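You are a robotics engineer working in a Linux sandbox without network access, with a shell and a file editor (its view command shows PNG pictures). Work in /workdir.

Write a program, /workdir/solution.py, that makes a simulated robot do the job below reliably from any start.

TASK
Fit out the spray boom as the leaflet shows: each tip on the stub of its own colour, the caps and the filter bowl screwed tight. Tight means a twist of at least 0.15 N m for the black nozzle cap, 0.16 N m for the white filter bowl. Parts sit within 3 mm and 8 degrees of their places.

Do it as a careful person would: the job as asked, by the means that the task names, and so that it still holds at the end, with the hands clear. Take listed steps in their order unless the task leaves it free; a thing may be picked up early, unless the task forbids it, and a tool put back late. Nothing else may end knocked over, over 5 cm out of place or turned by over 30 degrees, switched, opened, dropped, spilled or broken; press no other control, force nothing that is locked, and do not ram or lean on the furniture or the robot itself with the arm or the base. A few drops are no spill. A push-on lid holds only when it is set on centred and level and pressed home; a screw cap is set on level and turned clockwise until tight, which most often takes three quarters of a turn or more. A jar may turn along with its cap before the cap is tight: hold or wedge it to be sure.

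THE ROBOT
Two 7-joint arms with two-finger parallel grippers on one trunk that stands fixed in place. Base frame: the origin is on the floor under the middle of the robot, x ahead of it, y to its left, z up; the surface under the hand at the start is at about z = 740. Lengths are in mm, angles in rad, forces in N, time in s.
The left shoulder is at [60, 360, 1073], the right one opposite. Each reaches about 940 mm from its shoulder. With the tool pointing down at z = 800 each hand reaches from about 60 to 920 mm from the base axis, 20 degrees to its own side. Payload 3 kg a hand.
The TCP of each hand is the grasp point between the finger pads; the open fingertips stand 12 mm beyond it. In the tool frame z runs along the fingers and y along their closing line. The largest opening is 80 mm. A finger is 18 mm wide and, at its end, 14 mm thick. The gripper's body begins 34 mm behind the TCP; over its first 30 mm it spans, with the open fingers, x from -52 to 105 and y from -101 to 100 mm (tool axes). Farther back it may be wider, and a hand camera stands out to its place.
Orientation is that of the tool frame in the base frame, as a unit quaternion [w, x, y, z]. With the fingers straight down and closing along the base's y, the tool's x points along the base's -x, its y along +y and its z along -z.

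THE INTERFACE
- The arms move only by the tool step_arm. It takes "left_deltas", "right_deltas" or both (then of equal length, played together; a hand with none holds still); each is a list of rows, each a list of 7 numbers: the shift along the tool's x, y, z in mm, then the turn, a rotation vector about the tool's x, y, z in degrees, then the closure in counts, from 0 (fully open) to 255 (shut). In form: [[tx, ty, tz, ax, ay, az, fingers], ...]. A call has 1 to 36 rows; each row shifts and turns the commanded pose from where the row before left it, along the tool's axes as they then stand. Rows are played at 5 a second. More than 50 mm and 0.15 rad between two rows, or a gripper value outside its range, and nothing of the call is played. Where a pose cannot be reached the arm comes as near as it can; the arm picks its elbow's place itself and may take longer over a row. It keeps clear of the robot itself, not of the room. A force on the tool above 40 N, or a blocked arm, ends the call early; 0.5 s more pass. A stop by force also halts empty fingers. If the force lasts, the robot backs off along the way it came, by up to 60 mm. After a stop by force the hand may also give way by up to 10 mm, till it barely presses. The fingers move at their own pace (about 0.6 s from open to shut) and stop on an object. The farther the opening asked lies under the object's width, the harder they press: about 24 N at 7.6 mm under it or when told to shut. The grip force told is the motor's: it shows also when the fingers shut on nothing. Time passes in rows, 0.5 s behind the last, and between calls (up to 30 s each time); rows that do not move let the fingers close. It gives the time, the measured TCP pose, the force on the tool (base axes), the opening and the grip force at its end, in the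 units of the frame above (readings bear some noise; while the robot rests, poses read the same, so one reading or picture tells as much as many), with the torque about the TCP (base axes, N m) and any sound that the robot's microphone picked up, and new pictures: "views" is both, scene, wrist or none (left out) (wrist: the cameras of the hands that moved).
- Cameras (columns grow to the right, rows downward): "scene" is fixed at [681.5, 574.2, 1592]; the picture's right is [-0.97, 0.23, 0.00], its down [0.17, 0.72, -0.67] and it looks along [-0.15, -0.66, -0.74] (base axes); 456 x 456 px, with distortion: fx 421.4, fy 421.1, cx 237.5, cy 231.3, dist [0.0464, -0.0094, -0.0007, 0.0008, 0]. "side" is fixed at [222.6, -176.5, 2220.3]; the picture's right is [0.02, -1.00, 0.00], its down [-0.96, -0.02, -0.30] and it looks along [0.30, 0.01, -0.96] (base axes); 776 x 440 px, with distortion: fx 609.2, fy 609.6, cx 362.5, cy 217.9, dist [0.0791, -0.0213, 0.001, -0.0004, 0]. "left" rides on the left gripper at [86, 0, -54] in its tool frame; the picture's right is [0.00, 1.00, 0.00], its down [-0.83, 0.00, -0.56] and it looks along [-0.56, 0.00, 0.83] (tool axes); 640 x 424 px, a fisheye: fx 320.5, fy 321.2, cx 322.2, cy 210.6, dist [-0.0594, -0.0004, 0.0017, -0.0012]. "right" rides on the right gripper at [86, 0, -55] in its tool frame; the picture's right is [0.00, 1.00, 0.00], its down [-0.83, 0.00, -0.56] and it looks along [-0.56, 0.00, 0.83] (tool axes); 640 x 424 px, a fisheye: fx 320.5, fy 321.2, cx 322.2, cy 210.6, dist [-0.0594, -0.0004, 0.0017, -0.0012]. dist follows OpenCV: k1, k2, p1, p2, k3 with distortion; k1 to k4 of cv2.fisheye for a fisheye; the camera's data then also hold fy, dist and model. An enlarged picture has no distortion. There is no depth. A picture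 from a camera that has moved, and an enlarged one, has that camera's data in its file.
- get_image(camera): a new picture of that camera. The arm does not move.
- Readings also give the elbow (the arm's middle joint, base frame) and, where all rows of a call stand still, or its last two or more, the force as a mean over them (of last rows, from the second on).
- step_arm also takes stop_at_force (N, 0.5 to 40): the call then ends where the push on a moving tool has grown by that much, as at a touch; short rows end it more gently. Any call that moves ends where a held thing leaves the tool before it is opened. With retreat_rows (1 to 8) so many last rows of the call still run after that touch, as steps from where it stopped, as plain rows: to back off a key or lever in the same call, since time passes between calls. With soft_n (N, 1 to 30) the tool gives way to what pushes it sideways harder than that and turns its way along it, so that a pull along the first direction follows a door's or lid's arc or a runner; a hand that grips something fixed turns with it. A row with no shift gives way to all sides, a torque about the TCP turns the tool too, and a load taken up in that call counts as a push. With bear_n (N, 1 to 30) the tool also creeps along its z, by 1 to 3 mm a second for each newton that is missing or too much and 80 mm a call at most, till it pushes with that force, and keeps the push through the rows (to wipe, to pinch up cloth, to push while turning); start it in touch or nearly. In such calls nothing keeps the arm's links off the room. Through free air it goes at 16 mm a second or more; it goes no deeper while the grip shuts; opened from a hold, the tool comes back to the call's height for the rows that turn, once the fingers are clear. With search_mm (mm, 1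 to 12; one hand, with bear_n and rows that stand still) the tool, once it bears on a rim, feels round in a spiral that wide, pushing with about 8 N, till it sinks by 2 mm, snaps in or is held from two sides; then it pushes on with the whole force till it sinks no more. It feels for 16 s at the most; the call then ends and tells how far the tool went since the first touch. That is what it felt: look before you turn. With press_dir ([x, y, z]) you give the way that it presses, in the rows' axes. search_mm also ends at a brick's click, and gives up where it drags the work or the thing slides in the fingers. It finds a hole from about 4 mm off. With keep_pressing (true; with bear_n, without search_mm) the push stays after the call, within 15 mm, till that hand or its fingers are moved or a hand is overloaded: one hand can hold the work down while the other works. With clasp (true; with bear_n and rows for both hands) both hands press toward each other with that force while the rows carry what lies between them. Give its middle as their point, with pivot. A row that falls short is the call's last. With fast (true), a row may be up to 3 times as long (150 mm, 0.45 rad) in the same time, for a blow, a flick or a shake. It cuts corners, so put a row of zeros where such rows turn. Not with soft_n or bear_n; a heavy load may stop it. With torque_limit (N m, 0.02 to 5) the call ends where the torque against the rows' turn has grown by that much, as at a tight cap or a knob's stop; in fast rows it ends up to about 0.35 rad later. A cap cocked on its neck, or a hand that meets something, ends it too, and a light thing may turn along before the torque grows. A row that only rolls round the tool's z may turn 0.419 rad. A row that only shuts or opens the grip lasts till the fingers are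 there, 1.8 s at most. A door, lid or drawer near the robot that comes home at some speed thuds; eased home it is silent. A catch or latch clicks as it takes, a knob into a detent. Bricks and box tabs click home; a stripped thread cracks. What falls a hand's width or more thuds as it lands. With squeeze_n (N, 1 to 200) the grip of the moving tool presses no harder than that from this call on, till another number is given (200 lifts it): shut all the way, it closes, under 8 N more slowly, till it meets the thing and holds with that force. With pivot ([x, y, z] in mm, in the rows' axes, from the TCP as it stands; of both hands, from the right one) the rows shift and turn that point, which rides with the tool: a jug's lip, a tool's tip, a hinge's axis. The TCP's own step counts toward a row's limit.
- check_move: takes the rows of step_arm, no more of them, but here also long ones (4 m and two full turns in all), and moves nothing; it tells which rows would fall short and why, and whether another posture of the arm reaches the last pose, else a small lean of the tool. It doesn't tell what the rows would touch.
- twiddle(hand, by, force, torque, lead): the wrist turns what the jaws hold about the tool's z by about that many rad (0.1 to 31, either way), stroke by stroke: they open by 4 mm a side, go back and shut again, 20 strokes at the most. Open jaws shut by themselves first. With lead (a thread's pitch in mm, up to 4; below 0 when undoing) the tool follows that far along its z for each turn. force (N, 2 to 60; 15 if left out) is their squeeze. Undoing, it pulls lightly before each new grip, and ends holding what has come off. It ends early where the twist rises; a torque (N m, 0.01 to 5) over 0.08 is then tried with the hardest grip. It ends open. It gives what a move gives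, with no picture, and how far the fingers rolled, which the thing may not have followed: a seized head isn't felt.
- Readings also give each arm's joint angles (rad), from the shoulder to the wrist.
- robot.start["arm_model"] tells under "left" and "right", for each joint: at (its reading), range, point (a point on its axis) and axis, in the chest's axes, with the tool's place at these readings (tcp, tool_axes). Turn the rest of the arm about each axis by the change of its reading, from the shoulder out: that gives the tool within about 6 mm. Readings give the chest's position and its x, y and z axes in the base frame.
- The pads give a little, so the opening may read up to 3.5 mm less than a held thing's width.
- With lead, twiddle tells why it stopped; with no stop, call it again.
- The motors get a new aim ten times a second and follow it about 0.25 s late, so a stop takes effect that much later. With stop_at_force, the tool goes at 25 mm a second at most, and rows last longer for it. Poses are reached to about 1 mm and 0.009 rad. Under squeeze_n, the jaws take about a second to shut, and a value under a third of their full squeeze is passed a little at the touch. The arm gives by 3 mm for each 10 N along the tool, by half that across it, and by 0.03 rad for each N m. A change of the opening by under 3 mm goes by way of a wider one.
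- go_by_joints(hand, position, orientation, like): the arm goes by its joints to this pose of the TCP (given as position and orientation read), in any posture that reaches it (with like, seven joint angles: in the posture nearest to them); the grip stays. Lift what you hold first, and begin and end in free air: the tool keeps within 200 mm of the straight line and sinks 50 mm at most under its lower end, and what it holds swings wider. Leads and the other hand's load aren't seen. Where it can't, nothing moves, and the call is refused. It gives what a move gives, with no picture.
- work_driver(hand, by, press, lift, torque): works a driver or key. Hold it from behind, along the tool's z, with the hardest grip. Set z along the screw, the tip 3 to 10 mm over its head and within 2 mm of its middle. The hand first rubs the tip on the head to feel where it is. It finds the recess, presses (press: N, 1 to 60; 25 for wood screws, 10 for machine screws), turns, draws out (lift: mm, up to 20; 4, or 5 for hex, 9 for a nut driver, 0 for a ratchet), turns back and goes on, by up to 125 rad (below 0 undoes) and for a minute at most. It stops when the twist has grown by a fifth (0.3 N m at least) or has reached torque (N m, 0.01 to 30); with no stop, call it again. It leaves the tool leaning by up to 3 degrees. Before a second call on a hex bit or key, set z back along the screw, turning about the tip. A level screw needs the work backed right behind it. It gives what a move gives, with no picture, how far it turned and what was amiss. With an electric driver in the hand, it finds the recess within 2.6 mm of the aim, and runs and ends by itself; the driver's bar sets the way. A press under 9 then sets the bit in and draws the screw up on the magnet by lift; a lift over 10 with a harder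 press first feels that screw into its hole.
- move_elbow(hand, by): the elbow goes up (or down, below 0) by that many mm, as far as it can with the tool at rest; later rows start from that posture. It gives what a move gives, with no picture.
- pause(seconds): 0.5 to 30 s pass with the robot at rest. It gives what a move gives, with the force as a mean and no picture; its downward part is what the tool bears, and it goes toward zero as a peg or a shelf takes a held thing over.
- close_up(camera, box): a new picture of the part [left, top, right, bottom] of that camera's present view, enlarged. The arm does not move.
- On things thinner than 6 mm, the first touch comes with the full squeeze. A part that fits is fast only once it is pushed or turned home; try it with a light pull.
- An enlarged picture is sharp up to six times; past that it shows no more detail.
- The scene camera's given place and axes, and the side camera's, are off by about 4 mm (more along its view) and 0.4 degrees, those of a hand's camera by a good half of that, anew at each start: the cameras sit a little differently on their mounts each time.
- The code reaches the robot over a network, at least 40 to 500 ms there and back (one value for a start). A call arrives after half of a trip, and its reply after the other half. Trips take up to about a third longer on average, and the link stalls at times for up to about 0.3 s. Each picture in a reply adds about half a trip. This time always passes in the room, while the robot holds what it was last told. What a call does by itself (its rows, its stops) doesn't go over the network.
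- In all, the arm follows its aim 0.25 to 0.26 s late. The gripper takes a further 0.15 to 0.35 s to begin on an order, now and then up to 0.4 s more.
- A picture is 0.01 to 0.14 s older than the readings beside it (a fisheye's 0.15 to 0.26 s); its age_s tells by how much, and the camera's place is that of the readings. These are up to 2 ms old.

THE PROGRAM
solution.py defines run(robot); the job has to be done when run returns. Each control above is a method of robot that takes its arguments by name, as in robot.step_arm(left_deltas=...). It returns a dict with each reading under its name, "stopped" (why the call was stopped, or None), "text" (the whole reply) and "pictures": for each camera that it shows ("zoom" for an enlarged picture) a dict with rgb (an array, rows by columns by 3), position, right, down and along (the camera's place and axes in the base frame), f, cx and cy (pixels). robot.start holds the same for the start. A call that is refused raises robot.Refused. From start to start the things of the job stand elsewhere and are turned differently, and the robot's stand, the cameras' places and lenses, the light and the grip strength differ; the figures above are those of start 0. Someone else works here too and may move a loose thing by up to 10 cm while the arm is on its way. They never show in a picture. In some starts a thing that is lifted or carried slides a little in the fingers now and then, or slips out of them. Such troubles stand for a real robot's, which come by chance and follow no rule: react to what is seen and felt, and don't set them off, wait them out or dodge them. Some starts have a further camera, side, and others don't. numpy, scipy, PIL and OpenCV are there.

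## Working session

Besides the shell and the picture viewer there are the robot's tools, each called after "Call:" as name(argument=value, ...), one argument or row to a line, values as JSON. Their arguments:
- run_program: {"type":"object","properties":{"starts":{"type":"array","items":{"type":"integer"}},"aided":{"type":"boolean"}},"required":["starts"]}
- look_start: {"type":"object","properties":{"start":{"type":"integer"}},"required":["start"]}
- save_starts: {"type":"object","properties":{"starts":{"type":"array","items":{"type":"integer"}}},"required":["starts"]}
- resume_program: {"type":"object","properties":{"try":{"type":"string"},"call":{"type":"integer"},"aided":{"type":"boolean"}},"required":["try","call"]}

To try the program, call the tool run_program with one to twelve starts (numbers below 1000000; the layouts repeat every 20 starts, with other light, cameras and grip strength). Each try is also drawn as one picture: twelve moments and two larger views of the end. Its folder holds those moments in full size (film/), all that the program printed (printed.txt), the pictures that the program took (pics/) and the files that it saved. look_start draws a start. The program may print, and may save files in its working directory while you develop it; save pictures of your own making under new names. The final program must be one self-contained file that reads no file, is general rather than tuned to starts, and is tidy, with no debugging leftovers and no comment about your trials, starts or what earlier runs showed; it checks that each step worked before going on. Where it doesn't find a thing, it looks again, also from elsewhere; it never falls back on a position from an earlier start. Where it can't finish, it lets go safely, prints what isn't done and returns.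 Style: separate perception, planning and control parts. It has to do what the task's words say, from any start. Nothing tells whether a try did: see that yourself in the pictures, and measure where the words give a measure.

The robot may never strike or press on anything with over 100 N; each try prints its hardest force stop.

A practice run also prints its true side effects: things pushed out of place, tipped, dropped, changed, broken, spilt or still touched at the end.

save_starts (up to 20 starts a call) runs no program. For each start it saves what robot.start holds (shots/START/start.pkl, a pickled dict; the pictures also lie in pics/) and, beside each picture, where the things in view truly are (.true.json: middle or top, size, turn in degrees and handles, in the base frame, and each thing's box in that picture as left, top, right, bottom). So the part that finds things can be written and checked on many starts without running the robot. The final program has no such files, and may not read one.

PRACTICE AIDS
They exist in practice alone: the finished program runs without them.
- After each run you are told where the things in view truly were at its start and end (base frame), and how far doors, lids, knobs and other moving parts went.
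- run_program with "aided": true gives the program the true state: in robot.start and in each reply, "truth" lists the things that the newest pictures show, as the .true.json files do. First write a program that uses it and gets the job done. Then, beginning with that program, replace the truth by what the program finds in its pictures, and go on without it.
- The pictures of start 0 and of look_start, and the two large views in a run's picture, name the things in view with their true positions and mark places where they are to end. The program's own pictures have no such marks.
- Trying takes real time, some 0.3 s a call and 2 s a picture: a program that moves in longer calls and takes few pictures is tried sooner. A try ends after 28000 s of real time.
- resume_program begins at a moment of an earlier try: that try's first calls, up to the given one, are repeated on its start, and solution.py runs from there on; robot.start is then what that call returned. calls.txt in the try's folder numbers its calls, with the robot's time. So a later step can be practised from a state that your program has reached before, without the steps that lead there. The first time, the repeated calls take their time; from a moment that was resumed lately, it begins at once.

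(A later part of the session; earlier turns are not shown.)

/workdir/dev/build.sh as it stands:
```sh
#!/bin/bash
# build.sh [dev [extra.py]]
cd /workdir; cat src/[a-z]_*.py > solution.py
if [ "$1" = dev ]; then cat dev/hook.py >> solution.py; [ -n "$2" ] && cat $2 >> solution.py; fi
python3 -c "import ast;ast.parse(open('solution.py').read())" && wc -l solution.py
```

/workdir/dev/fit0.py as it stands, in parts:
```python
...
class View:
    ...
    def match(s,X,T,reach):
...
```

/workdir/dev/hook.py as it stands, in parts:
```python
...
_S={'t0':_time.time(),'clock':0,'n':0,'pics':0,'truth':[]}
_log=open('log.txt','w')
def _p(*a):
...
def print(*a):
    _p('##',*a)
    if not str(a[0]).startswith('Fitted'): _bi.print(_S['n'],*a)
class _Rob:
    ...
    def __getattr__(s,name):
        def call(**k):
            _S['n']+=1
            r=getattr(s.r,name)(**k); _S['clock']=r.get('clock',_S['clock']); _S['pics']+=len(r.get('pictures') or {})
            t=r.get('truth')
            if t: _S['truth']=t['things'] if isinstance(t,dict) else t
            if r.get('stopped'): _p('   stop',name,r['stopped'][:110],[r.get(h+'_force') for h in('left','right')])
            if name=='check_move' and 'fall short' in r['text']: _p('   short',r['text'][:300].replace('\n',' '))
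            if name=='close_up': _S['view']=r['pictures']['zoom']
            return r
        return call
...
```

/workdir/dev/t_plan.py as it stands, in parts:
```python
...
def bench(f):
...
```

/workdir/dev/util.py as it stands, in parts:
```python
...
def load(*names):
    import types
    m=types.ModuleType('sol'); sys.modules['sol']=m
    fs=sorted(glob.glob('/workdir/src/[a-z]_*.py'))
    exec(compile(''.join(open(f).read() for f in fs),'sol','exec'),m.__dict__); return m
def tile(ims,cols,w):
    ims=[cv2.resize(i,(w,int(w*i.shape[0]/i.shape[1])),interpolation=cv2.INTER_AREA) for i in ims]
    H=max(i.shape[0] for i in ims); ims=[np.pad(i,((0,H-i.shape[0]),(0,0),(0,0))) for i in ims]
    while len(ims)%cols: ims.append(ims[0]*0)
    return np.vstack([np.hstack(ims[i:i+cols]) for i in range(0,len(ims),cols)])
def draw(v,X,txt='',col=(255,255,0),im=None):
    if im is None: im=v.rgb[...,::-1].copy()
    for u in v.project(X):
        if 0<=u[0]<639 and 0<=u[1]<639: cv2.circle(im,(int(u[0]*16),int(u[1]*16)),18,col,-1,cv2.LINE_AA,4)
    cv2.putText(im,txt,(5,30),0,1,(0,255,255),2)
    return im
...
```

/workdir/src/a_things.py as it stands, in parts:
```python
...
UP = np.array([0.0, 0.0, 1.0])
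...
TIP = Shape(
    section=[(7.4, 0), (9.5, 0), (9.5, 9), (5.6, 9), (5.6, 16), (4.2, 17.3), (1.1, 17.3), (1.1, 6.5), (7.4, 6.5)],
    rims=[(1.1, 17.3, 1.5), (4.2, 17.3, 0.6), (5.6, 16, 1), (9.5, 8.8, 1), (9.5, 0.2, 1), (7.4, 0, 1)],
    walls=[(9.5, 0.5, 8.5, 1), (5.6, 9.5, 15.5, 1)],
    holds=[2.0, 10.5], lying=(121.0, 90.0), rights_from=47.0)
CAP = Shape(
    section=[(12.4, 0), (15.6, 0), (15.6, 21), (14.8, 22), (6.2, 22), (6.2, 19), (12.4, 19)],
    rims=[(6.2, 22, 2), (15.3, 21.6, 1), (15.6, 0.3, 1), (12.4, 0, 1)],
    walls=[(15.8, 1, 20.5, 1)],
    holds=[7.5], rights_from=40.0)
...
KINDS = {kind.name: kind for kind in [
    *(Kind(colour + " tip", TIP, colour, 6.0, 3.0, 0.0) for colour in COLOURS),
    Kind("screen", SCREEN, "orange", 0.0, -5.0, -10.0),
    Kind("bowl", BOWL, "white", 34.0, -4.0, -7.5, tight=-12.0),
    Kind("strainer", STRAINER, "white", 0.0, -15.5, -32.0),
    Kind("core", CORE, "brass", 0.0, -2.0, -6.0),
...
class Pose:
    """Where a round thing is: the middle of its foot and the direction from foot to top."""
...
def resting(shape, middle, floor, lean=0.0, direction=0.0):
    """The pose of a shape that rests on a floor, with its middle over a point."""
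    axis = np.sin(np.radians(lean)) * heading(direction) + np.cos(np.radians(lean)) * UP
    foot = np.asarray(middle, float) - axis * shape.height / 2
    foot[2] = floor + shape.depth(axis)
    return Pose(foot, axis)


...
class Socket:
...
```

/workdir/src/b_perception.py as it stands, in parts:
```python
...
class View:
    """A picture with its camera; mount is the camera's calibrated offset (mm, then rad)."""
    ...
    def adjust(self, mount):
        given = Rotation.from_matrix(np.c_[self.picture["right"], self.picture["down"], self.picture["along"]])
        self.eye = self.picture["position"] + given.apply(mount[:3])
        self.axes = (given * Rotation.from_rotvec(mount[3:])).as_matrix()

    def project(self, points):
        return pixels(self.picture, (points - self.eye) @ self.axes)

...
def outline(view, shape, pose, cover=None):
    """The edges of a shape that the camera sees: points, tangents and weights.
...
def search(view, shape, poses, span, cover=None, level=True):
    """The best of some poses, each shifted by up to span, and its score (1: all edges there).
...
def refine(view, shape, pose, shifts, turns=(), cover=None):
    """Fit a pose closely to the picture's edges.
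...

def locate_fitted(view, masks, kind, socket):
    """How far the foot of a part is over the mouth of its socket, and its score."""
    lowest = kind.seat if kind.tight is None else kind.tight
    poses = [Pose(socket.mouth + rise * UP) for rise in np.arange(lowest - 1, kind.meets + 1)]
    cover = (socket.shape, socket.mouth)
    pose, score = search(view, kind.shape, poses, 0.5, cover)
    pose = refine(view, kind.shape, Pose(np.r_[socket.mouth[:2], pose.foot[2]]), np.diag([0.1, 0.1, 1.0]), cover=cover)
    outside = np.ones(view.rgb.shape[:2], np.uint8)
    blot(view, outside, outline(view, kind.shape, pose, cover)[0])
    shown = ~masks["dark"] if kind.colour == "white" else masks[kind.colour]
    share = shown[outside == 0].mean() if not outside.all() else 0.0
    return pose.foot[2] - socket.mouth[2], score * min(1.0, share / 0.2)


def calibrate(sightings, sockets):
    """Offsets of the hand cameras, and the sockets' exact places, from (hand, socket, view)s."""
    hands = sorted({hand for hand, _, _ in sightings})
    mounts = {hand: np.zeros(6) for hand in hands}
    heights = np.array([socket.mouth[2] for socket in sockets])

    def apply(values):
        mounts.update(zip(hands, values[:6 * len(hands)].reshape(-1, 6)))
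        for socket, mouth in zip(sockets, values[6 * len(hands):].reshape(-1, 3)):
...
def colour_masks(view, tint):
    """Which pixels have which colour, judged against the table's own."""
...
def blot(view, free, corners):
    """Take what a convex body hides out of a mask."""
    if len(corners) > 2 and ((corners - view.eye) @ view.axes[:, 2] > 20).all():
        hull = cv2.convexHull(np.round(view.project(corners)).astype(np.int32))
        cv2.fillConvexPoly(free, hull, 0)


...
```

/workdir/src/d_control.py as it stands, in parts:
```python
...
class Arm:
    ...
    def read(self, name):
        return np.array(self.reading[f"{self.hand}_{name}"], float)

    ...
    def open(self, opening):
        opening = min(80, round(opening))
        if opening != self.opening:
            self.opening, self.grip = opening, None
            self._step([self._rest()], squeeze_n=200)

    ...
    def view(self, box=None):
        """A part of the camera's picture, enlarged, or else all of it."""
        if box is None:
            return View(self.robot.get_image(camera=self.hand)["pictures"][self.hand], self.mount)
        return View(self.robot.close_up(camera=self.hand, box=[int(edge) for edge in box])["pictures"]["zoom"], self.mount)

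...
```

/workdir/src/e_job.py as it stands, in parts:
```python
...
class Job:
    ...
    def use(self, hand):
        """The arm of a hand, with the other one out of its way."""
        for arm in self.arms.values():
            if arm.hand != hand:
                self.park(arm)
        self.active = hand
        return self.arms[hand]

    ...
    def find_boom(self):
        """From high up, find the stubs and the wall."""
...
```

```bash
cd /workdir; python3 - <<'E'
import re,glob,numpy as np,pickle
for d in sorted(glob.glob('runs/0[12][09]_start*')):
    if not d.startswith(('runs/019','runs/020')): continue
    try: B=pickle.load(open(d+'/bench.pkl','rb'))
    except: continue
    st={}
    for l in open(d+'/log.txt'):
        b=l[l.index(']')+1:].strip(); n=l[1:5].strip()
        if b.startswith('plan'): st={'plan':re.search(r'plan (\w+).*place \[(.*?)\] yaw (\S+) tilt (\S+)',b).groups()}
        if b.startswith('held'): st['held']=b[5:]
        if b.startswith('stop'): st['stop']=1
        if b.startswith('let go'): st['go']=np.array(re.search(r'\[(.*?)\]',b).group(1).split(),float); st['lean']=re.search(r'lean (\S+)',b).group(1)
        if b.startswith('fitted core'):
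            so=B[1][b.split()[2]]; t=b.split()[-1]
            if float(t)>3 or '-a' in d: print(d[5:],n,st['plan'][0][0],'t',st['plan'][3],'go',(st['go']-so).round(1),'stop' if st.get('stop') else '',st['held'].replace('  ',' '),'=>',b[11:].replace('  ',' '))
            else: print(d[5:],n,'ok t',st['plan'][3],(st['go']-so).round(1),'stop' if st.get('stop') else '')
E
```

```text
019_start0 262 ok t 0 [ 0.3 -0.2 -1.3] 
019_start0 287 ok t 0 [-0.3  0.1 -2.2] 
019_start0 309 ok t -14 [ 0.3 -0.2 -3.7] 
019_start0 334 ok t -14 [-0.1  0.1 -1.2] stop
019_start1 226 ok t 0 [-0.1  0.  -2.2] 
019_start1 247 ok t 0 [ 0.2 -0.2 -2.5] 
019_start1 267 ok t 0 [ 0.1  0.  -2.5] 
019_start1 290 ok t -8 [-0.4 -0.2 -0.9] 
020_start10 258 ok t 0 [ 0.2  0.3 -2.2] 
020_start10 284 l t -14 go [ 0.5  0.3 -1.1] stop score 0.69 shift [0.16 0.13 0.28] turn 0.0 ERR [-0.64 0.5 -0.22] tilt 0 =>  yellow rise -4.9 score 0.36 ERR [ 1.03 -0.78 -0.77] tilt 22
020_start10 287 l t -14 go [ 0.5  0.3 -1.1] stop score 0.69 shift [0.16 0.13 0.28] turn 0.0 ERR [-0.64 0.5 -0.22] tilt 0 =>  yellow rise -4.3 score 0.23 ERR [ 1.03 -0.78 -0.22] tilt 22
020_start10 290 l t -14 go [ 0.5  0.3 -1.1] stop score 0.69 shift [0.16 0.13 0.28] turn 0.0 ERR [-0.64 0.5 -0.22] tilt 0 =>  yellow rise -5.6 score 0.31 ERR [ 1.03 -0.78 -1.45] tilt 22
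020_start10 328 ok t 0 [-0.3  0.2 -1.6] 
020_start10 348 ok t -14 [ 0.5 -0.2 -1.4] 
020_start10 379 ok t -14 [-0.2 -0.2 -2.1] 
020_start13 269 ok t 0 [ 0.2 -0.4 -1.2] stop
020_start13 298 ok t 0 [-0.   0.2 -1.2] 
020_start13 320 ok t -14 [-0.5 -0.3 -1.7] 
020_start13 345 l t -33 go [-0.3  0.1 -1.6]  score 0.55 shift [-0.13 -0.26 0.17] turn 0.0 ERR [ 0.51 0.05 -0.32] tilt 0 =>  blue rise -1.4 score 0.48 ERR [-1.06 0.23 2.74] tilt 21
020_start13 367 l t -33 go [ 0.3  0.4 -2. ]  score 0.67 shift [-0.17 0.27 -0.36] turn 0.0 ERR [ 0.9 -0.21 -0.61] tilt 2 =>  blue rise -4.5 score 0.23 ERR [-0.06 -0.77 -0.31] tilt 19
020_start13 370 l t -33 go [ 0.3  0.4 -2. ]  score 0.67 shift [-0.17 0.27 -0.36] turn 0.0 ERR [ 0.9 -0.21 -0.61] tilt 2 =>  blue rise -3.5 score 0.25 ERR [-0.06 -0.77 0.62] tilt 19
020_start13 373 l t -33 go [ 0.3  0.4 -2. ]  score 0.67 shift [-0.17 0.27 -0.36] turn 0.0 ERR [ 0.9 -0.21 -0.61] tilt 2 =>  blue rise -6.7 score 0.37 ERR [-0.06 -0.77 -2.54] tilt 19
020_start13 391 ok t -33 [ 0.9  0.5 -4.9] 
020_start15 238 l t 0 go [ 0.5 -0.9 -0.9] stop score 0.71 shift [-0.03 -0.03 -0.04] turn 0.0 ERR [-0.  -0.39 0.06] tilt 0 =>  green rise -4.5 score 0.24 ERR [ 1.05 -0.99 -0.58] tilt 25
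020_start15 241 l t 0 go [ 0.5 -0.9 -0.9] stop score 0.71 shift [-0.03 -0.03 -0.04] turn 0.0 ERR [-0.  -0.39 0.06] tilt 0 =>  green rise -2.3 score 0.22 ERR [ 1.05 -0.99 1.61] tilt 25
020_start15 244 l t 0 go [ 0.5 -0.9 -0.9] stop score 0.71 shift [-0.03 -0.03 -0.04] turn 0.0 ERR [-0.  -0.39 0.06] tilt 0 =>  green rise -4.8 score 0.41 ERR [ 1.05 -0.99 -0.92] tilt 25
020_start15 274 l t 0 go [-0.   0.4 -1.2]  score 0.75 shift [0.19 0.15 0.19] turn 0.0 ERR [-0.16 -0.08 -0.11] tilt 0 =>  yellow rise -2.4 score 0.40 ERR [-1.01 1.08 1.61] tilt 17
020_start15 296 l t 0 go [ 0.2 -0.3 -1.4]  score 0.73 shift [-0.01 0.09 -0.07] turn 0.0 ERR [ 1.08 0.04 -0.05] tilt 2 =>  yellow rise -0.1 score 0.30 ERR [-1.01 0.08 3.92] tilt 36
020_start15 299 l t 0 go [ 0.2 -0.3 -1.4]  score 0.73 shift [-0.01 0.09 -0.07] turn 0.0 ERR [ 1.08 0.04 -0.05] tilt 2 =>  yellow rise -2.8 score 0.15 ERR [-1.01 0.08 1.24] tilt 36
020_start15 302 l t 0 go [ 0.2 -0.3 -1.4]  score 0.73 shift [-0.01 0.09 -0.07] turn 0.0 ERR [ 1.08 0.04 -0.05] tilt 2 =>  yellow rise -2.3 score 0.23 ERR [-1.01 0.08 1.73] tilt 36
020_start15 344 ok t 0 [ 1.   0.3 -1. ] 
020_start15 365 ok t 0 [-0.3  0.1 -3. ] 
020_start15 389 ok t 0 [ 0.5  0.7 -1.3] stop
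020_start17 337 ok t 0 [ 0.1  0.3 -2. ] 
020_start17 363 ok t 0 [-0.4 -0.  -1.9] 
020_start17 386 ok t 0 [ 0.1 -0.3 -3.7] 
020_start17 435 ok t 0 [ 0.2 -0.1 -2.8] 
020_start19 244 l t 0 go [ 0.2  0.6 -1.4]  score 0.74 shift [0.12 0.07 0.13] turn 0.0 ERR [0.71 0.15 0.53] tilt 0 =>  green rise -7.0 score 0.26 ERR [ 0.02 1.21 -2.87] tilt 17
020_start19 247 l t 0 go [ 0.2  0.6 -1.4]  score 0.74 shift [0.12 0.07 0.13] turn 0.0 ERR [0.71 0.15 0.53] tilt 0 =>  green rise -5.7 score 0.22 ERR [ 0.02 1.21 -1.5 ] tilt 17
020_start19 250 l t 0 go [ 0.2  0.6 -1.4]  score 0.74 shift [0.12 0.07 0.13] turn 0.0 ERR [0.71 0.15 0.53] tilt 0 =>  green rise -3.4 score 0.38 ERR [0.02 1.21 0.77] tilt 17
020_start19 266 ok t 0 [-0.3 -0.2 -6.7] stop
020_start19 289 ok t 0 [ 0.1 -0.2 -2.5] 
020_start19 314 ok t 0 [-0.4 -0.  -3. ] 
020_start19 335 ok t -8 [ 0.2 -0.  -1.6] 
020_start2 261 ok t 0 [ 0.4 -0.2 -1.8] 
020_start2 289 ok t 0 [ 0.   0.1 -2.7] 
020_start2 314 ok t -8 [ 0.5 -0.2 -1.5] stop
020_start2 345 ok t -24 [ 0.  -0.3 -4.5] 
020_start6 256 l t 0 go [-0.  -0.2 -2. ]  score 0.74 shift [-0.04 -0.  -0.06] turn 0.0 ERR [0.3 0.1 0.24] tilt 0 =>  green rise -3.5 score 0.34 ERR [-0.01 0.36 1.48] tilt 15
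020_start6 259 l t 0 go [-0.  -0.2 -2. ]  score 0.74 shift [-0.04 -0.  -0.06] turn 0.0 ERR [0.3 0.1 0.24] tilt 0 =>  green rise -5.1 score 0.23 ERR [-0.01 0.36 -0.06] tilt 15
020_start6 262 l t 0 go [-0.  -0.2 -2. ]  score 0.74 shift [-0.04 -0.  -0.06] turn 0.0 ERR [0.3 0.1 0.24] tilt 0 =>  green rise -2.4 score 0.54 ERR [-0.01 0.36 2.66] tilt 15
020_start6 284 ok t 0 [ 0.6 -0.4 -3.5] 
020_start6 311 ok t 0 [-0.2 -0.2 -1.9] 
020_start6 335 ok t -8 [-0.5 -0.1 -3.7] 
020_start6 360 ok t -24 [-0.1 -0.  -1.7] 
020_start7 269 ok t 0 [-0.4 -0.3 -2.8] 
020_start7 289 ok t 0 [-0.1  0.4 -1.7] 
020_start7 313 ok t 0 [ 0.3 -0.3 -1.8] 
020_start7 342 ok t 0 [-0.2  1.2 -1.7] 
```

```bash
cd /workdir; python3 - <<'E'
import pickle,numpy as np
np.set_printoptions(precision=2,suppress=True,linewidth=200)
for n in (0,8,15):
    s=pickle.load(open(f'shots/{n}/start.pkl','rb'))
    if n==0:
        print(s.keys())
        for h in('left','right'):
            m=s['arm_model'][h]; print(h,{k:v for k,v in m.items() if k!='joints'} if isinstance(m,dict) else '')
            for j in (m['joints'] if isinstance(m,dict) and 'joints' in m else []): print('  ',j)
    print(n,[(s[h+'_position'],s[h+'_joint angles']) for h in('left','right')],s['chest position'])
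E
cat dev/probe_lib.py | head -60
```

```text
dict_keys(['stopped', 'text', 'clock', 'left_position', 'left_orientation', 'left_force', 'left_ft_torque', 'left_opening', 'left_grip_force', 'left_joint angles', 'left_elbow', 'right_position', 'right_orientation', 'right_force', 'right_ft_torque', 'right_opening', 'right_grip_force', 'right_joint angles', 'right_elbow', 'chest position', 'chest axes', 'pictures', 'arm_model'])
left {'at': [0.37018, -0.00576, 0.10263, 2.17485, 0.0007, 0.9725, 0.47281], 'range': [[-2.86234, 2.86234], [-1.72788, 1.72788], [-2.86234, 2.86234], [0.10472, 3.03687], [-2.86234, 2.86234], [-0.57596, 3.12414], [-3.64774, 2.07694]], 'point': [[60.0, 360.0, 0.0], [60.0, 360.0, 0.0], [58.3, 360.7, 316.0], [131.8, 323.1, 316.5], [455.7, 157.5, 168.4], [455.7, 157.5, 168.4], [534.0, 117.5, 61.4]], 'axis': [[0.0, 0.0, -1.0], [0.3618, 0.9323, 0.0], [0.0054, -0.0021, -1.0], [0.4554, 0.8903, 0.0006], [-0.7358, 0.376, 0.5632], [0.455, 0.8905, 0.0001], [-0.0001, 0.0, 1.0]], 'slides': [False, False, False, False, False, False, False], 'tcp': [534.0, 117.5, -38.6], 'tool_axes': [[-1.0, -0.0004, -0.0001], [-0.0004, 1.0, 0.0], [0.0001, 0.0, -1.0]]}
right {'at': [-0.08168, -0.10891, 0.01623, 2.32356, 0.00209, 0.92694, -0.0672], 'range': [[-2.86234, 2.86234], [-1.72788, 1.72788], [-2.86234, 2.86234], [0.10472, 3.03687], [-2.86234, 2.86234], [-0.57596, 3.12414], [-3.64774, 2.07694]], 'point': [[60.0, -360.0, 0.0], [60.0, -360.0, 0.0], [25.7, -357.2, 314.1], [107.6, -362.5, 323.1], [463.5, -386.2, 158.6], [463.5, -386.2, 158.6], [551.3, -392.0, 51.6]], 'axis': [[0.0, 0.0, 1.0], [0.0815, 0.9967, 0.0], [-0.1084, 0.0089, 0.9941], [0.0654, 0.9979, -0.0018], [0.7981, -0.0534, -0.6002], [0.0667, 0.9978, 0.0], [0.0001, -0.0001, -1.0]], 'slides': [False, False, False, False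, False, False, False], 'tcp': [551.3, -392.0, -48.4], 'tool_axes': [[-1.0, -0.0005, -0.0001], [-0.0005, 1.0, -0.0001], [0.0001, -0.0001, -1.0]]}
0 [([534.1, 117.7, 1034.5], [0.37, -0.005, 0.103, 2.175, 0.0, 0.972, 0.473]), ([551.2, -391.8, 1024.8], [-0.082, -0.108, 0.016, 2.323, 0.002, 0.927, -0.068])] [-0.0, 0.1, 1072.7]
8 [([608.4, 124.9, 1114.8], [0.316, 0.12, 0.094, 1.803, -0.012, 1.218, 0.414]), ([448.5, -439.3, 1015.1], [-0.225, -0.387, 0.023, 2.632, 0.01, 0.899, -0.211])] [-0.1, -0.0, 1073.1]
15 [([407.5, 336.0, 1042.5], [0.052, -0.599, 0.017, 2.721, 0.01, 1.019, 0.059]), ([406.4, -58.7, 1058.9], [0.539, -0.255, 0.169, 2.381, 0.051, 1.012, 0.677])] [-0.0, -0.1, 1073.1]
import numpy as np, cv2, pickle
from scipy.spatial.transform import Rotation as Rot
np.set_printoptions(precision=2,suppress=True,linewidth=170)
DOWN=np.diag([-1.,1,-1])
def RZ(d): return Rot.from_euler('z',d,degrees=True).as_matrix()
def RY(d): return Rot.from_euler('y',d,degrees=True).as_matrix()
def ori(yaw,tilt=0): return RZ(yaw)@RY(tilt)@DOWN
def project(c,P):
    P=np.atleast_2d(P)-c['position']
    x,y,z=P@c['right'],P@c['down'],P@c['along']
    r=np.hypot(x,y);t=np.arctan2(r,z);k=c['dist']
    td=t*(1+k[0]*t**2+k[1]*t**4+k[2]*t**6+k[3]*t**8); s=td/np.maximum(r,1e-9)
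    return np.c_[c['cx']+c['f']*x*s,c['cy']+c['fy']*y*s]
LENS=dict(f=320.5,fy=321.2,cx=322.2,cy=210.6,dist=[-0.0594,-0.0004,0.0017,-0.0012])
class H:
    D=[]
    def __init__(s,robot,h):
        s.robot=robot; s.h=h; s.r=robot.start; s.g=int(round(255*(1-min(80,s.r[h+'_opening'])/80))); s.yaw=0; s.tilt=0; s.p,s.R=s.pose(); s.yaw=np.degrees(np.arctan2(-s.R[0,1],s.R[1,1]))
    def pose(s):
        q=s.r[s.h+'_orientation']; return np.array(s.r[s.h+'_position']),Rot.from_quat([q[1],q[2],q[3],q[0]]).as_matrix()
    def show(s,tag=''):
        r,h=s.r,s.h; print(f"{r['clock']:6.1f} {tag:10s}",h[0],r[h+'_position'],r[h+'_orientation'],'F',r.get(h+'_mean force',r[h+'_force']),r[h+'_ft_torque'],'op',r[h+'_opening'],r[h+'_grip_force'],r['stopped'] or '')
    def rows(s,rows,tag='',**k):
        s.r=s.robot.step_arm(**{s.h+'_deltas':rows},**k); s.show(tag)
        extra=[l for l in s.r['text'].split('\n') if not l.startswith(('clock','left_','right_','chest','left joints','right joints','stops so far','stopped in'))]
        if extra: print('     ',extra)
    def move(s,p,yaw=None,tilt=None,step=45,tag='',gain=1,**k):
        y0,t0=s.yaw,s.tilt
        if yaw is not None: s.yaw=yaw
        if tilt is not None: s.tilt=tilt
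        p0,R0=s.p,s.R; p=np.array(p,float)
        n=int(max(1,np.ceil(np.linalg.norm(p-p0)/step),np.ceil(np.hypot(s.yaw-y0,s.tilt-t0)/7.5)))
        rows=[];Rc=R0
        for i in range(1,n+1):
            R=ori(y0+(s.yaw-y0)*i/n,t0+(s.tilt-t0)*i/n)
            rows.append(list(Rc.T@(p-p0)/n)+list(np.degrees(Rot.from_matrix(Rc.T@R).as_rotvec()))+[s.g]); Rc=R
        s.rows(rows,tag,**k)
        m,Rm=s.pose()
        if s.r['stopped']: s.p=p0+(p-p0)*((m-p0)@(p-p0))/((p-p0)@(p-p0)); s.R=Rc
        else: s.p=p+.25*(m-p); s.R=Rc@Rot.from_rotvec(.25*Rot.from_matrix(Rc.T@Rm).as_rotvec()).as_matrix()
    def fine(s,p,yaw=None,tilt=None,tag='',step=45,tol=.45):
        s.move(p,yaw,tilt,tag=tag,step=step)
        for i in range(3):
            if np.linalg.norm((s.pose()[0]-p)[:2])<tol: break
            s.move(p,tag='  fine')
    def grip(s,width,**k):
        s.g=int(round(255*(1-width/80))); s.rows([[0]*6+[s.g]],'grip',**k)
    def zoom(s,tag,P,half=60):
        p,R=s.pose(); c=dict(LENS,position=p+R@[86,0,-54.5],right=R@[0,1,0],down=R@[-.827,0,-.562],along=R@[-.562,0,.827])
        u,v=project(c,np.array(P,float))[0]
        u=np.clip(u,half,640-half);v=np.clip(v,half,424-half)
        z=s.robot.close_up(camera=s.h,box=[int(u-half),int(v-half),int(u+half),int(v+half)])['pictures']['zoom']
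        H.D.append((tag,s.h,np.array(P,float),z,{k:v for k,v in s.r.items() if k not in('pictures','text','truth','arm_model')})); pickle.dump(H.D,open('D.pkl','wb'))
        cv2.imwrite(f'z{len(H.D):02d}_{tag}.png',z['rgb'][...,::-1])
```

```bash
cd /workdir; python3 - <<'E'
p='dev/hook.py'; s=open(p).read()
s=s.replace("""            if name=='close_up': _S['view']=r['pictures']['zoom']
""","""            if name in('step_arm','twiddle','go_by_joints','move_elbow'):
                h=k.get('hand') or ('left' if 'left_deltas' in k else 'right')
                extra=[l for l in r['text'].split('\\n') if not l.startswith(('clock','left_','right_','chest','left joints','right joints','stops so far'))]
                _bi.print(_S['n'],name,h,len(k.get(h+'_deltas',[])),r[h+'_position'],r[h+'_joint angles'],r[h+'_elbow'],r[h+'_opening'],r[h+'_ft_torque'],' | '.join(extra)[:400],file=_mv,flush=True)
""").replace("_log=open('log.txt','w')","_log=open('log.txt','w'); _mv=open('moves.txt','w')")
open(p,'w').write(s)
E
cat > dev/x1.py <<'E'
def _run(robot):
    job=Job(robot); job.find_boom()
    for i in range(2):
        try: job.use('right')
        except Trouble as t: print(t)
E
dev/build.sh dev dev/x1.py
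```

```text
1757 solution.py
```

Call:
run_program(
  starts=[8],
)

```text
start 8: the program ran to its end; ended at 12 s after 9 calls; force stops 0; side effects: none; picture: runs/021_start8/film.png
truly, at the start (base frame, mm): white nozzle strainer middle [566.0, 30.0, 753.0], turned 112.0 degrees; brass swirl core middle [680.0, 121.0, 766.0], turned -81.0 degrees; green nozzle tip middle [584.0, -456.0, 748.0], turned -96.0 degrees; white nozzle strainer middle [469.0, 62.0, 753.0], turned -10.0 degrees; brass swirl core middle [687.0, 75.0, 766.0], turned -81.0 degrees; yellow nozzle tip middle [792.0, -694.0, 748.0], turned -66.0 degrees; white nozzle strainer middle [671.0, -249.0, 753.0], turned -55.0 degrees; brass swirl core middle [694.0, 30.0, 766.0], turned -81.0 degrees; red nozzle tip middle [621.0, -594.0, 760.0], turned 160.0 degrees; white nozzle strainer middle [495.0, -275.0, 753.0], turned -16.0 degrees; brass swirl core middle [701.0, -16.0, 766.0], turned -81.0 degrees; blue nozzle tip middle [483.0, -568.0, 748.0], turned -102.0 degrees; orange filter screen middle [448.0, -87.0, 762.0], turned 89.0 degrees; black nozzle cap middle [731.0, -656.0, 751.0], turned 29.0 degrees; black nozzle cap middle [768.0, -543.0, 751.0], turned 70.0 degrees; black nozzle cap middle [470.0, -504.0, 751.0], turned -54.0 degrees
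truly, at the end (base frame, mm): white nozzle strainer middle [566.0, 30.0, 753.0], turned 112.0 degrees; brass swirl core middle [680.0, 121.0, 766.0], turned -81.0 degrees; green nozzle tip middle [584.0, -456.0, 748.0], turned -96.0 degrees; white nozzle strainer middle [469.0, 62.0, 753.0], turned -10.0 degrees; brass swirl core middle [687.0, 75.0, 766.0], turned -81.0 degrees; yellow nozzle tip middle [792.0, -694.0, 748.0], turned -66.0 degrees; white nozzle strainer middle [671.0, -249.0, 753.0], turned -55.0 degrees; brass swirl core middle [694.0, 30.0, 766.0], turned -81.0 degrees; red nozzle tip middle [621.0, -594.0, 760.0], turned 160.0 degrees; white nozzle strainer middle [495.0, -275.0, 753.0], turned -16.0 degrees; brass swirl core middle [701.0, -16.0, 766.0], turned -81.0 degrees; blue nozzle tip middle [483.0, -568.0, 748.0], turned -102.0 degrees; orange filter screen middle [448.0, -87.0, 762.0], turned 89.0 degrees; black nozzle cap middle [731.0, -656.0, 751.0], turned 29.0 degrees; black nozzle cap middle [768.0, -543.0, 751.0], turned 70.0 degrees; black nozzle cap middle [470.0, -504.0, 751.0], turned -54.0 degrees
9 the left hand did not get where it should: the arm fell short
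end 9 calls 6 pics 12 s 17 real
```

```bash
cd /workdir; cat runs/021_start8/moves.txt
```

```text
1 step_arm right 5 [480.6, -330.0, 1150.4] [-0.12, -0.438, 0.166, 2.309, 0.073, 1.267, 0.007] [2.7, -340.6, 1393.9] 79.9 [0.0, 0.0, 0.01] 
2 step_arm left 5 [480.5, 199.1, 1149.8] [0.291, -0.344, 0.065, 2.231, 0.024, 1.251, 0.346] [32.5, 362.4, 1395.9] 80.0 [-0.01, -0.01, 0.04] 
9 step_arm left 12 [336.2, 428.9, 1000.6] [-0.01, -0.817, -0.262, 2.953, -0.227, 1.0, -0.068] [-116.7, 377.7, 1347.4] 80.0 [0.03, -0.03, 0.03] 
```

```bash
cd /workdir/dev; cat util.py; cat ../runs/020_start10/pics/601_zoom.json | cut -c1-500; ls ../runs/020_start10/pics | grep '^60'
```

```text
import sys,pickle,time,glob,re,json,os
import numpy as np,cv2
np.set_printoptions(precision=2,suppress=True,linewidth=170)
def load(*names):
    import types
    m=types.ModuleType('sol'); sys.modules['sol']=m
    fs=sorted(glob.glob('/workdir/src/[a-z]_*.py'))
    exec(compile(''.join(open(f).read() for f in fs),'sol','exec'),m.__dict__); return m
def tile(ims,cols,w):
    ims=[cv2.resize(i,(w,int(w*i.shape[0]/i.shape[1])),interpolation=cv2.INTER_AREA) for i in ims]
    H=max(i.shape[0] for i in ims); ims=[np.pad(i,((0,H-i.shape[0]),(0,0),(0,0))) for i in ims]
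    while len(ims)%cols: ims.append(ims[0]*0)
    return np.vstack([np.hstack(ims[i:i+cols]) for i in range(0,len(ims),cols)])
def draw(v,X,txt='',col=(255,255,0),im=None):
    if im is None: im=v.rgb[...,::-1].copy()
    for u in v.project(X):
        if 0<=u[0]<639 and 0<=u[1]<639: cv2.circle(im,(int(u[0]*16),int(u[1]*16)),18,col,-1,cv2.LINE_AA,4)
    cv2.putText(im,txt,(5,30),0,1,(0,255,255),2)
    return im
def truth(n):
    T={}
    for f in glob.glob(f'/workdir/shots/{n%20}/pics/*.true.json'):
        for t in json.load(open(f))['things']: T[(t['name'],*t['centre'])]=t
    return list(T.values())
609_zoom.json
609_zoom.pngcat: ../runs/020_start10/pics/601_zoom.json: No such file or directory
```

```bash
cd /workdir/dev; cat ../runs/020_start10/pics/609_zoom.json | tr -d ' \n' | cut -c1-500; echo; ls ../runs/020_start10/pics | grep 'png' | tail -22 | tr '\n' ' '; grep -n 'close_up' ../runs/020_start10/calls.txt | tail -22 | cut -d: -f2 | cut -d' ' -f1 | tr '\n' ' '
```

```text
{"position":[740.6,-127.2,948.7],"right":[-0.8958,-0.4445,-0.0015],"down":[-0.368,0.7399,0.563],"along":[-0.2491,0.5049,-0.8265],"f":1654.1,"cx":326.5,"cy":262.9,"age_s":0.184}

615_zoom.png 618_zoom.png 621_zoom.png 622_zoom.png 631_zoom.png 641_zoom.png 658_zoom.png 668_zoom.png 671_zoom.png 672_zoom.png 681_zoom.png 688_zoom.png 703_zoom.png 706_zoom.png 707_zoom.png 717_zoom.png 724_zoom.png 727_zoom.png 728_zoom.png 737_zoom.png 744_zoom.png 759_zoom.png 560 563 566 567 576 585 601 610 613 614 623 630 644 647 648 657 664 667 668 677 684 698 
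```

```bash
cd /workdir/dev; cat >> util.py <<'E'
def pics_of(d):
    calls=[int(l.split()[0]) for l in open(d+'/calls.txt') if l.split()[-1] in('close_up','get_image')]
    fs=sorted((f for f in glob.glob(d+'/pics/*.png') if not os.path.basename(f).startswith('000')),key=lambda f:int(os.path.basename(f).split('_')[0]))
    return dict(zip(calls,fs))
def pic(f):
    j=json.load(open(f[:-4]+'.json')); j={k:np.array(v) if isinstance(v,list) else v for k,v in j.items()}
    j['rgb']=np.ascontiguousarray(cv2.imread(f)[...,::-1]); return j
def fitted_views(S,d,kinds):
    P=pics_of(d); B=pickle.load(open(d+'/bench.pkl','rb')); hand='left'
    for l in open(d+'/log.txt'):
        if not l.startswith('['): continue
        b=l[l.index(']')+1:].strip(); n=int(l[1:5])
        if b.startswith('plan'): hand=b.split()[1]
        m=re.match(r'fitted (.*) (\w+) rise (\S+) score (\S+)(.*)',b)
        if m and m.group(1).split()[-1] in kinds:
            so=S.Socket(m.group(2),S.NECK if m.group(2)=='filter' else S.STUB,B[1][m.group(2)])
            mount,tint=B[3][hand]; t=re.search(r'tilt (\d+)',b)
            yield n,S.View(pic(P[n]),mount),tint,S.KINDS[m.group(1)],so,float(m.group(3)),float(m.group(4)),int(t.group(1)) if t else -1
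E
cat > t_fit.py <<'E'
from util import *
S=load(); ims=[]
for d,ns in(('020_start10',(585,601,610)),('019_start1',None),('019_start0',(493,529,567))):
    for n,v,tint,k,so,rise,sc,t in fitted_views(S,'../runs/'+d,['cap']):
        if (ns and n in ns) or (not ns and rise<-7 and len(ims)<5):
            ims.append(draw(v,S.outline(v,k.shape,S.Pose(so.mouth+(-10 if rise<-7 else -6)*S.UP),(so.shape,so.mouth))[0][::3],f'{d[9:]} {n} {rise}'))
cv2.imwrite('m.png',tile(ims,4,400))
E
python3 t_fit.py
```

```text
(no output)
```

View /workdir/dev/m.png

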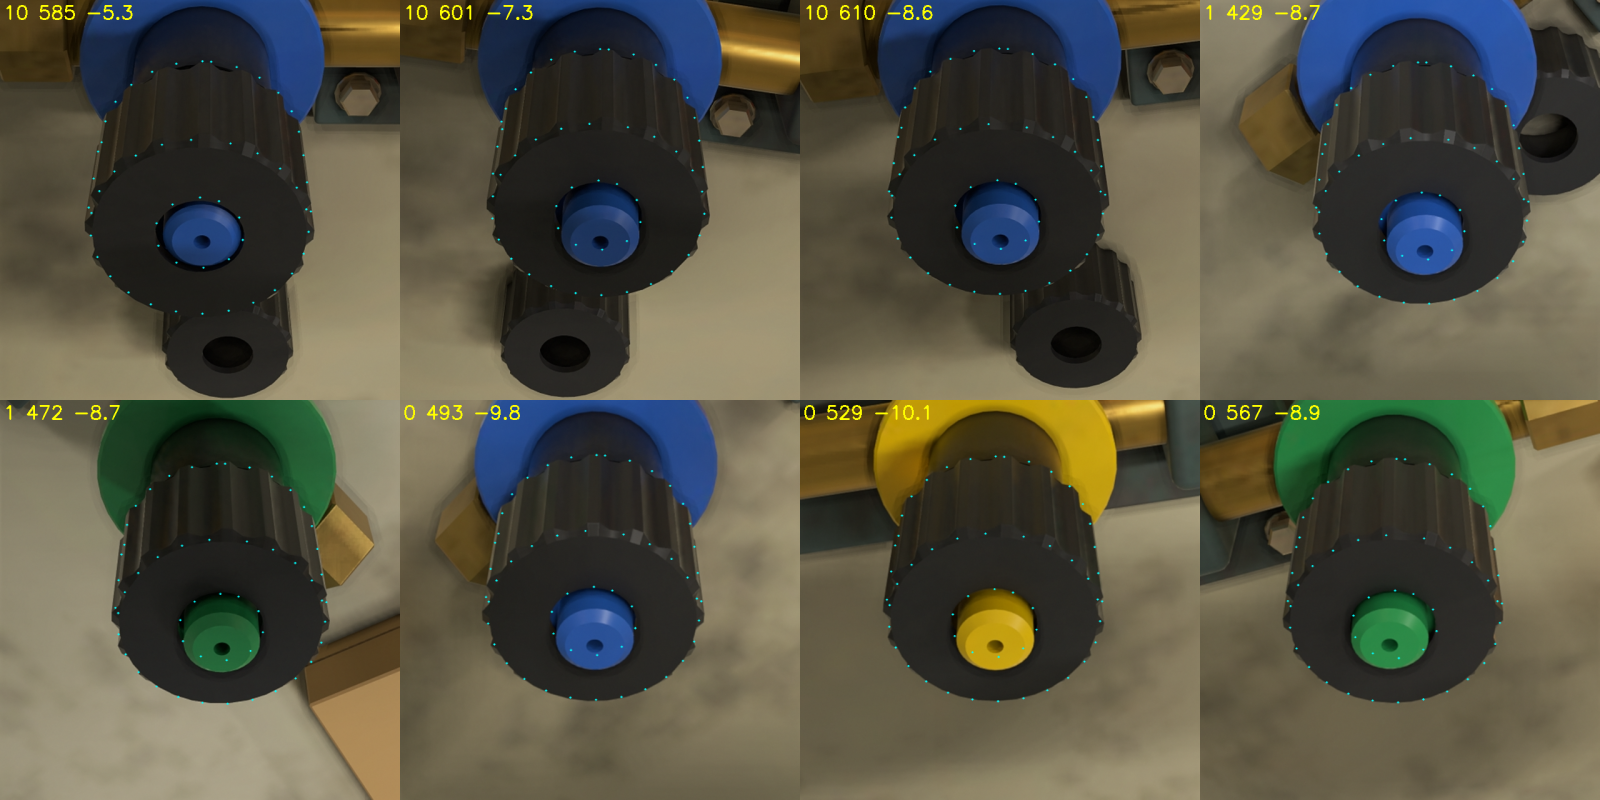

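```bash
cd /workdir/dev; python3 - <<'E'
p='../src/b_perception.py'; s=open(p).read()
old=s[s.index("def locate_fitted"):s.index("def calibrate")]
new='''def locate_fitted(view, masks, kind, socket):
    """How far the foot of a part is over the mouth of its socket; None unless it is seen upright there."""
    shape, lowest = kind.shape, kind.seat if kind.tight is None else kind.tight
    cover = (TIP if shape is CAP else socket.shape, socket.mouth)
    poses = [Pose(socket.mouth + rise * UP) for rise in np.arange(lowest - 1, kind.meets + 1)]
    pose, score = search(view, shape, poses, 0.6, cover)
    poses = [resting(shape, socket.mouth, socket.mouth[2] + lowest, *angles) for angles in product((16, 26), range(0, 360, 30))]
    _, leaning = search(view, shape, poses, 1.5, cover)
    pose = refine(view, shape, Pose(np.r_[socket.mouth[:2], pose.foot[2]]), np.diag([0.1, 0.1, 1.0]), cover=cover)
    outside = np.ones(view.rgb.shape[:2], np.uint8)
    blot(view, outside, outline(view, shape, pose, cover)[0])
    shown = ~masks["dark"] if kind.colour == "white" else masks[kind.colour]
    share = shown[outside == 0].mean() if not outside.all() else 0.0
    return pose.foot[2] - socket.mouth[2], score, leaning, share


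'''
open(p,'w').write(s.replace(old,new))
E
cat > t_fit.py <<'E'
from util import *
S=load(); R={}
for d in sorted(glob.glob('../runs/019_*')+glob.glob('../runs/020_*')):
    if not os.path.exists(d+'/bench.pkl'): continue
    for n,v,tint,k,so,rise,sc,t in fitted_views(S,d,sys.argv[1:]):
        r=S.locate_fitted(v,S.colour_masks(v,tint),k,so)
        key=k.name.split()[-1]+(' tilted' if t>6 else ' tight' if k.tight and rise<k.seat-1 else '')
        R.setdefault(key,[]).append((*r,r[1]-r[2]))
        if t>6: print(d[8:],n,t,np.array(r))
for k,v in R.items(): v=np.array(v); print(k,len(v),'min',v.min(0),'med',np.median(v,0),'max',v.max(0))
E
(python3 t_fit.py cap bowl screen > /tmp/a.txt &); python3 t_fit.py core strainer tip; cat /tmp/a.txt
```

```text
020_start10 284 22 [-6.72  0.39  0.71  0.95]
020_start10 287 22 [-7.12  0.28  0.77  0.59]
020_start10 290 22 [-6.63  0.29  0.79  0.85]
020_start13 345 21 [-2.34  0.47  0.71  0.81]
020_start13 367 19 [-6.77  0.24  0.61  0.79]
020_start13 370 19 [-6.05  0.18  0.65  0.82]
020_start13 373 19 [-7.52  0.28  0.44  0.87]
020_start15 238 25 [-3.2   0.26  0.74  0.8 ]
020_start15 241 25 [-2.27  0.24  0.75  0.7 ]
020_start15 244 25 [-6.69  0.41  0.68  0.95]
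020_start15 274 17 [-1.63  0.42  0.7   0.88]
020_start15 296 36 [-0.11  0.3   0.39  0.71]
020_start15 299 36 [-2.79  0.17  0.51  0.76]
020_start15 302 36 [-2.3   0.23  0.56  0.82]
020_start19 244 17 [-7.04  0.27  0.74  0.89]
020_start19 247 17 [-4.44  0.24  0.71  0.81]
020_start19 250 17 [-2.11  0.43  0.75  0.88]
020_start6 256 15 [-4.78  0.35  0.68  0.88]
020_start6 259 15 [-4.48  0.25  0.7   0.83]
020_start6 262 15 [-2.36  0.54  0.73  0.85]
strainer 41 min [-33.39   0.58   0.55   0.04  -0.12] med [-32.56   0.86   0.66   0.85   0.2 ] max [-31.81   0.93   0.74   0.97   0.31]
core 39 min [-7.75  0.29  0.49  0.73 -0.37] med [-6.23  0.75  0.65  0.92  0.09] max [-0.4   0.8   0.71  0.95  0.21]
tip 38 min [-1.45  0.72  0.51  0.89  0.15] med [-0.16  0.88  0.56  0.96  0.31] max [1.45 0.9  0.61 0.98 0.36]
core tilted 20 min [-7.52  0.17  0.39  0.59 -0.51] med [-4.46  0.28  0.7   0.83 -0.34] max [-0.11  0.54  0.79  0.95 -0.09]
cap 29 min [-6.2   0.67  0.45  0.54  0.15] med [-5.48  0.72  0.51  0.63  0.21] max [-5.21  0.76  0.55  0.78  0.26]
cap tight 30 min [-10.64   0.64   0.44   0.11   0.12] med [-10.04   0.7    0.5    0.62   0.18] max [-8.43  0.76  0.59  0.79  0.24]
screen 6 min [-10.44   0.82   0.45   0.4    0.26] med [-10.27   0.83   0.48   0.41   0.34] max [-9.7   0.86  0.55  0.42  0.41]
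bowl 6 min [-7.62  0.7   0.42  0.99  0.16] med [-7.36  0.74  0.51  1.    0.27] max [-6.91  0.85  0.59  1.    0.29]
bowl tight 6 min [-12.49   0.65   0.36   0.98   0.21] med [-11.79   0.79   0.48   0.99   0.31] max [-11.69   0.82   0.5    1.     0.33]
```

```bash
cd /workdir/dev; cat > t_fit2.py <<'E'
from util import *
S=load(); ims=[]
for d in sorted(glob.glob('../runs/019_*')+glob.glob('../runs/020_*')):
    if not os.path.exists(d+'/bench.pkl'): continue
    B=pickle.load(open(d+'/bench.pkl','rb'))
    for n,v,tint,k,so,rise,sc,t in fitted_views(S,d,sys.argv[1:]):
        r=S.locate_fitted(v,S.colour_masks(v,tint),k,so)
        if t<=6 and (r[1]-r[2]<0.04 or r[3]<0.3 or (k.tight and -9.2<r[0]<-7)):
            print(d[8:],n,k.name,t,'run',rise,sc,'now',np.array(r))
            for h in B[3]:
                v.adjust(B[3][h][0]); print('    ',h,np.array(S.locate_fitted(v,S.colour_masks(v,B[3][h][1]),k,so)))
            ims.append(draw(v,np.zeros((0,3)),f'{d[12:]} {n}'))
cv2.imwrite(f'm_{sys.argv[1]}.png',tile(ims,6,260))
E
(python3 t_fit2.py cap > /tmp/a.txt &); python3 t_fit2.py core strainer; cat /tmp/a.txt
```

```text
019_start0 171 strainer 1 run -32.8 0.81 now [-32.82   0.81   0.72   0.23]
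     left [-27.47   0.57   0.44   0.99]
     right [-32.82   0.81   0.72   0.23]
019_start0 238 strainer 1 run -32.2 0.93 now [-32.22   0.93   0.72   0.2 ]
     left [-27.37   0.56   0.48   0.95]
     right [-32.22   0.93   0.72   0.2 ]
019_start0 262 core 1 run -6.4 0.71 now [-6.38  0.71  0.71  0.89]
     left [-6.38  0.71  0.71  0.89]
     right [-5.66  0.22  0.26  0.62]
019_start1 290 core 1 run -5.9 0.78 now [-7.06  0.29  0.65  0.76]
     left [-7.06  0.29  0.65  0.76]
     right [-5.92  0.78  0.64  0.94]
020_start13 214 strainer 1 run -32.4 0.79 now [-32.43   0.79   0.64   0.28]
     left [-33.2    0.45   0.65   0.19]
     right [-32.43   0.79   0.64   0.28]
020_start13 238 strainer 2 run -32.5 0.8 now [-32.45   0.91   0.71   0.18]
     left [-33.67   0.45   0.73   0.16]
     right [-32.45   0.91   0.71   0.18]
020_start13 320 core 1 run -6.6 0.71 now [-7.75  0.35  0.7   0.87]
     left [-7.75  0.35  0.7   0.87]
     right [-6.58  0.71  0.71  0.95]
020_start13 391 core 1 run -6.0 0.73 now [-7.09  0.39  0.7   0.82]
     left [-7.09  0.39  0.7   0.82]
     right [-6.    0.74  0.71  0.9 ]
020_start17 142 strainer 2 run -32.4 0.75 now [-32.4    0.75   0.66   0.25]
     left [-33.37   0.33   0.55   0.23]
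     right [-32.4    0.75   0.66   0.25]
020_start17 435 core 0 run -6.5 0.74 now [-6.49  0.74  0.71  0.95]
     left [-6.47  0.05  0.15  0.53]
     right [-6.49  0.74  0.71  0.95]
020_start19 218 strainer 0 run -32.2 0.89 now [-33.03   0.58   0.7    0.63]
     left [-33.03   0.58   0.7    0.63]
     right [-32.18   0.89   0.67   0.86]
020_start19 266 core 2 run -7.1 0.7 now [-6.22  0.71  0.7   0.88]
     left [-6.22  0.71  0.7   0.88]
     right [-3.4   0.29  0.69  0.76]
020_start19 335 core 1 run -5.9 0.79 now [-6.59  0.35  0.61  0.73]
     left [-6.59  0.35  0.61  0.73]
     right [-5.93  0.79  0.67  0.94]
020_start2 168 strainer 1 run -32.7 0.9 now [-32.66   0.9    0.71   0.24]
     left [-30.61   0.85   0.46   0.25]
     right [-32.66   0.9    0.71   0.24]
020_start2 189 strainer 1 run -32.4 0.73 now [-32.44   0.73   0.65   0.27]
     left [-30.89   0.66   0.42   0.26]
     right [-32.44   0.73   0.65   0.27]
020_start2 289 core 1 run -6.6 0.71 now [-6.57  0.71  0.71  0.93]
     left [-6.57  0.71  0.71  0.93]
     right [-7.67  0.37  0.7   0.82]
020_start2 314 core 2 run -6.2 0.72 now [-6.23  0.72  0.7   0.88]
     left [-6.23  0.72  0.7   0.88]
     right [-7.3   0.31  0.68  0.77]
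020_start6 223 strainer 0 run -32.1 0.17 now [-32.11   0.88   0.68   0.04]
     left [-30.61   0.47   0.68   0.  ]
     right [-32.11   0.88   0.68   0.04]
020_start7 144 strainer 2 run -33.4 0.86 now [-33.39   0.86   0.7    0.27]
     left [-31.06   0.33   0.61   0.12]
     right [-33.39   0.86   0.7    0.27]
020_start7 168 strainer 0 run -32.6 0.84 now [-32.56   0.84   0.72   0.28]
     left [-33.2    0.43   0.65   0.13]
     right [-32.56   0.84   0.72   0.28]
020_start10 554 cap -1 run -9.0 0.37 now [-10.04   0.72   0.51   0.11]
     left [-10.47   0.7    0.47   0.11]
     right [-10.04   0.72   0.51   0.11]
020_start19 483 cap 0 run -8.5 0.68 now [-8.43  0.7   0.52  0.68]
     left [-11.19   0.44   0.4    0.63]
     right [-8.43  0.7   0.52  0.68]
```

```bash
cd /workdir/dev; cat > t_fit3.py <<'E'
from util import *
S=load(); R={}
nxt={'strainer':'core','core':'red tip','tip':'cap','screen':'bowl'}
for d in sys.argv[1:]:
    d='../runs/'+d; B=pickle.load(open(d+'/bench.pkl','rb')); P=pics_of(d)
    for n,v,tint,k,so,rise,sc,t in fitted_views(S,d,list(nxt)):
        k2=S.KINDS[nxt[k.name.split()[-1]]]
        r=S.locate_fitted(v,S.colour_masks(v,tint),k2,so); R.setdefault(k2.name,[]).append((*r[:3],r[1]-r[2]))
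    for i,n in enumerate(sorted(P)[6:24]):
        h='right' if i<9 else 'left'; v=S.View(pic(P[n]),B[3][h][0]); c=v.project
        name=min(B[1],key=lambda s:np.linalg.norm(v.project(B[1][s])-320)); so=S.Socket(name,S.NECK if name=='filter' else S.STUB,B[1][name])
        k2=S.KINDS['screen' if name=='filter' else 'strainer']
        r=S.locate_fitted(v,S.colour_masks(v,B[3][h][1]),k2,so); R.setdefault(k2.name,[]).append((*r[:3],r[1]-r[2]))
for k,v in R.items(): v=np.array(v); print(k,len(v),'min',v.min(0),'med',np.median(v,0),'max',v.max(0), 'accepted',[tuple(x.round(2).tolist()) for x in v if x[1]>.45 and x[3]>-.08 and x[0]<S.KINDS[k].seat+2.5][:8])
E
(python3 t_fit3.py 019_start0 020_start6 > /tmp/a.txt &); python3 t_fit3.py 020_start7 020_start10; sleep 3; cat /tmp/a.txt
```

```text
core 8 min [-6.14  0.25  0.32 -0.16] med [-5.68  0.26  0.36 -0.1 ] max [-4.49  0.28  0.42 -0.03] accepted []
red tip 11 min [ 0.11  0.1   0.16 -0.06] med [ 0.73  0.16  0.19 -0.02] max [5.57 0.22 0.25 0.02] accepted []
cap 8 min [-11.99   0.2    0.33  -0.14] med [-7.5   0.26  0.35 -0.12] max [-6.15  0.29  0.4  -0.06] accepted []
bowl 2 min [-4.49  0.12  0.1   0.02] med [-4.24  0.13  0.1   0.03] max [-4.    0.14  0.1   0.04] accepted []
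strainer 28 min [-33.47   0.37   0.35  -0.13] med [-26.17   0.5    0.49   0.02] max [-19.34   0.8    0.6    0.21] accepted [(-33.39, 0.65, 0.55, 0.11), (-33.47, 0.63, 0.47, 0.17), (-33.42, 0.8, 0.6, 0.21)]
screen 8 min [-7.14 -0.01  0.1  -0.13] med [-2.92  0.19  0.12  0.07] max [-2.77  0.26  0.2   0.08] accepted []
core 9 min [-5.99  0.16  0.3  -0.16] med [-5.38  0.26  0.33 -0.08] max [-4.4   0.3   0.42 -0.  ] accepted []
red tip 11 min [-0.64  0.16  0.17 -0.07] med [ 0.22  0.17  0.22 -0.03] max [2.79 0.29 0.33 0.01] accepted []
cap 8 min [-12.39   0.21   0.33  -0.16] med [-7.31  0.24  0.38 -0.12] max [-6.97  0.3   0.44 -0.08] accepted []
bowl 2 min [-3.84  0.13  0.11  0.02] med [14.77  0.14  0.11  0.03] max [33.38  0.15  0.11  0.04] accepted []
strainer 28 min [-33.65   0.38   0.38  -0.14] med [-26.25   0.54   0.51   0.02] max [-24.76   0.81   0.71   0.35] accepted [(-33.46, 0.67, 0.62, 0.05), (-33.51, 0.63, 0.56, 0.08), (-33.65, 0.81, 0.45, 0.35), (-33.25, 0.8, 0.71, 0.09)]
screen 8 min [-6.55  0.13  0.11 -0.01] med [-3.72  0.2   0.15  0.04] max [-2.71  0.25  0.23  0.09] accepted []
```

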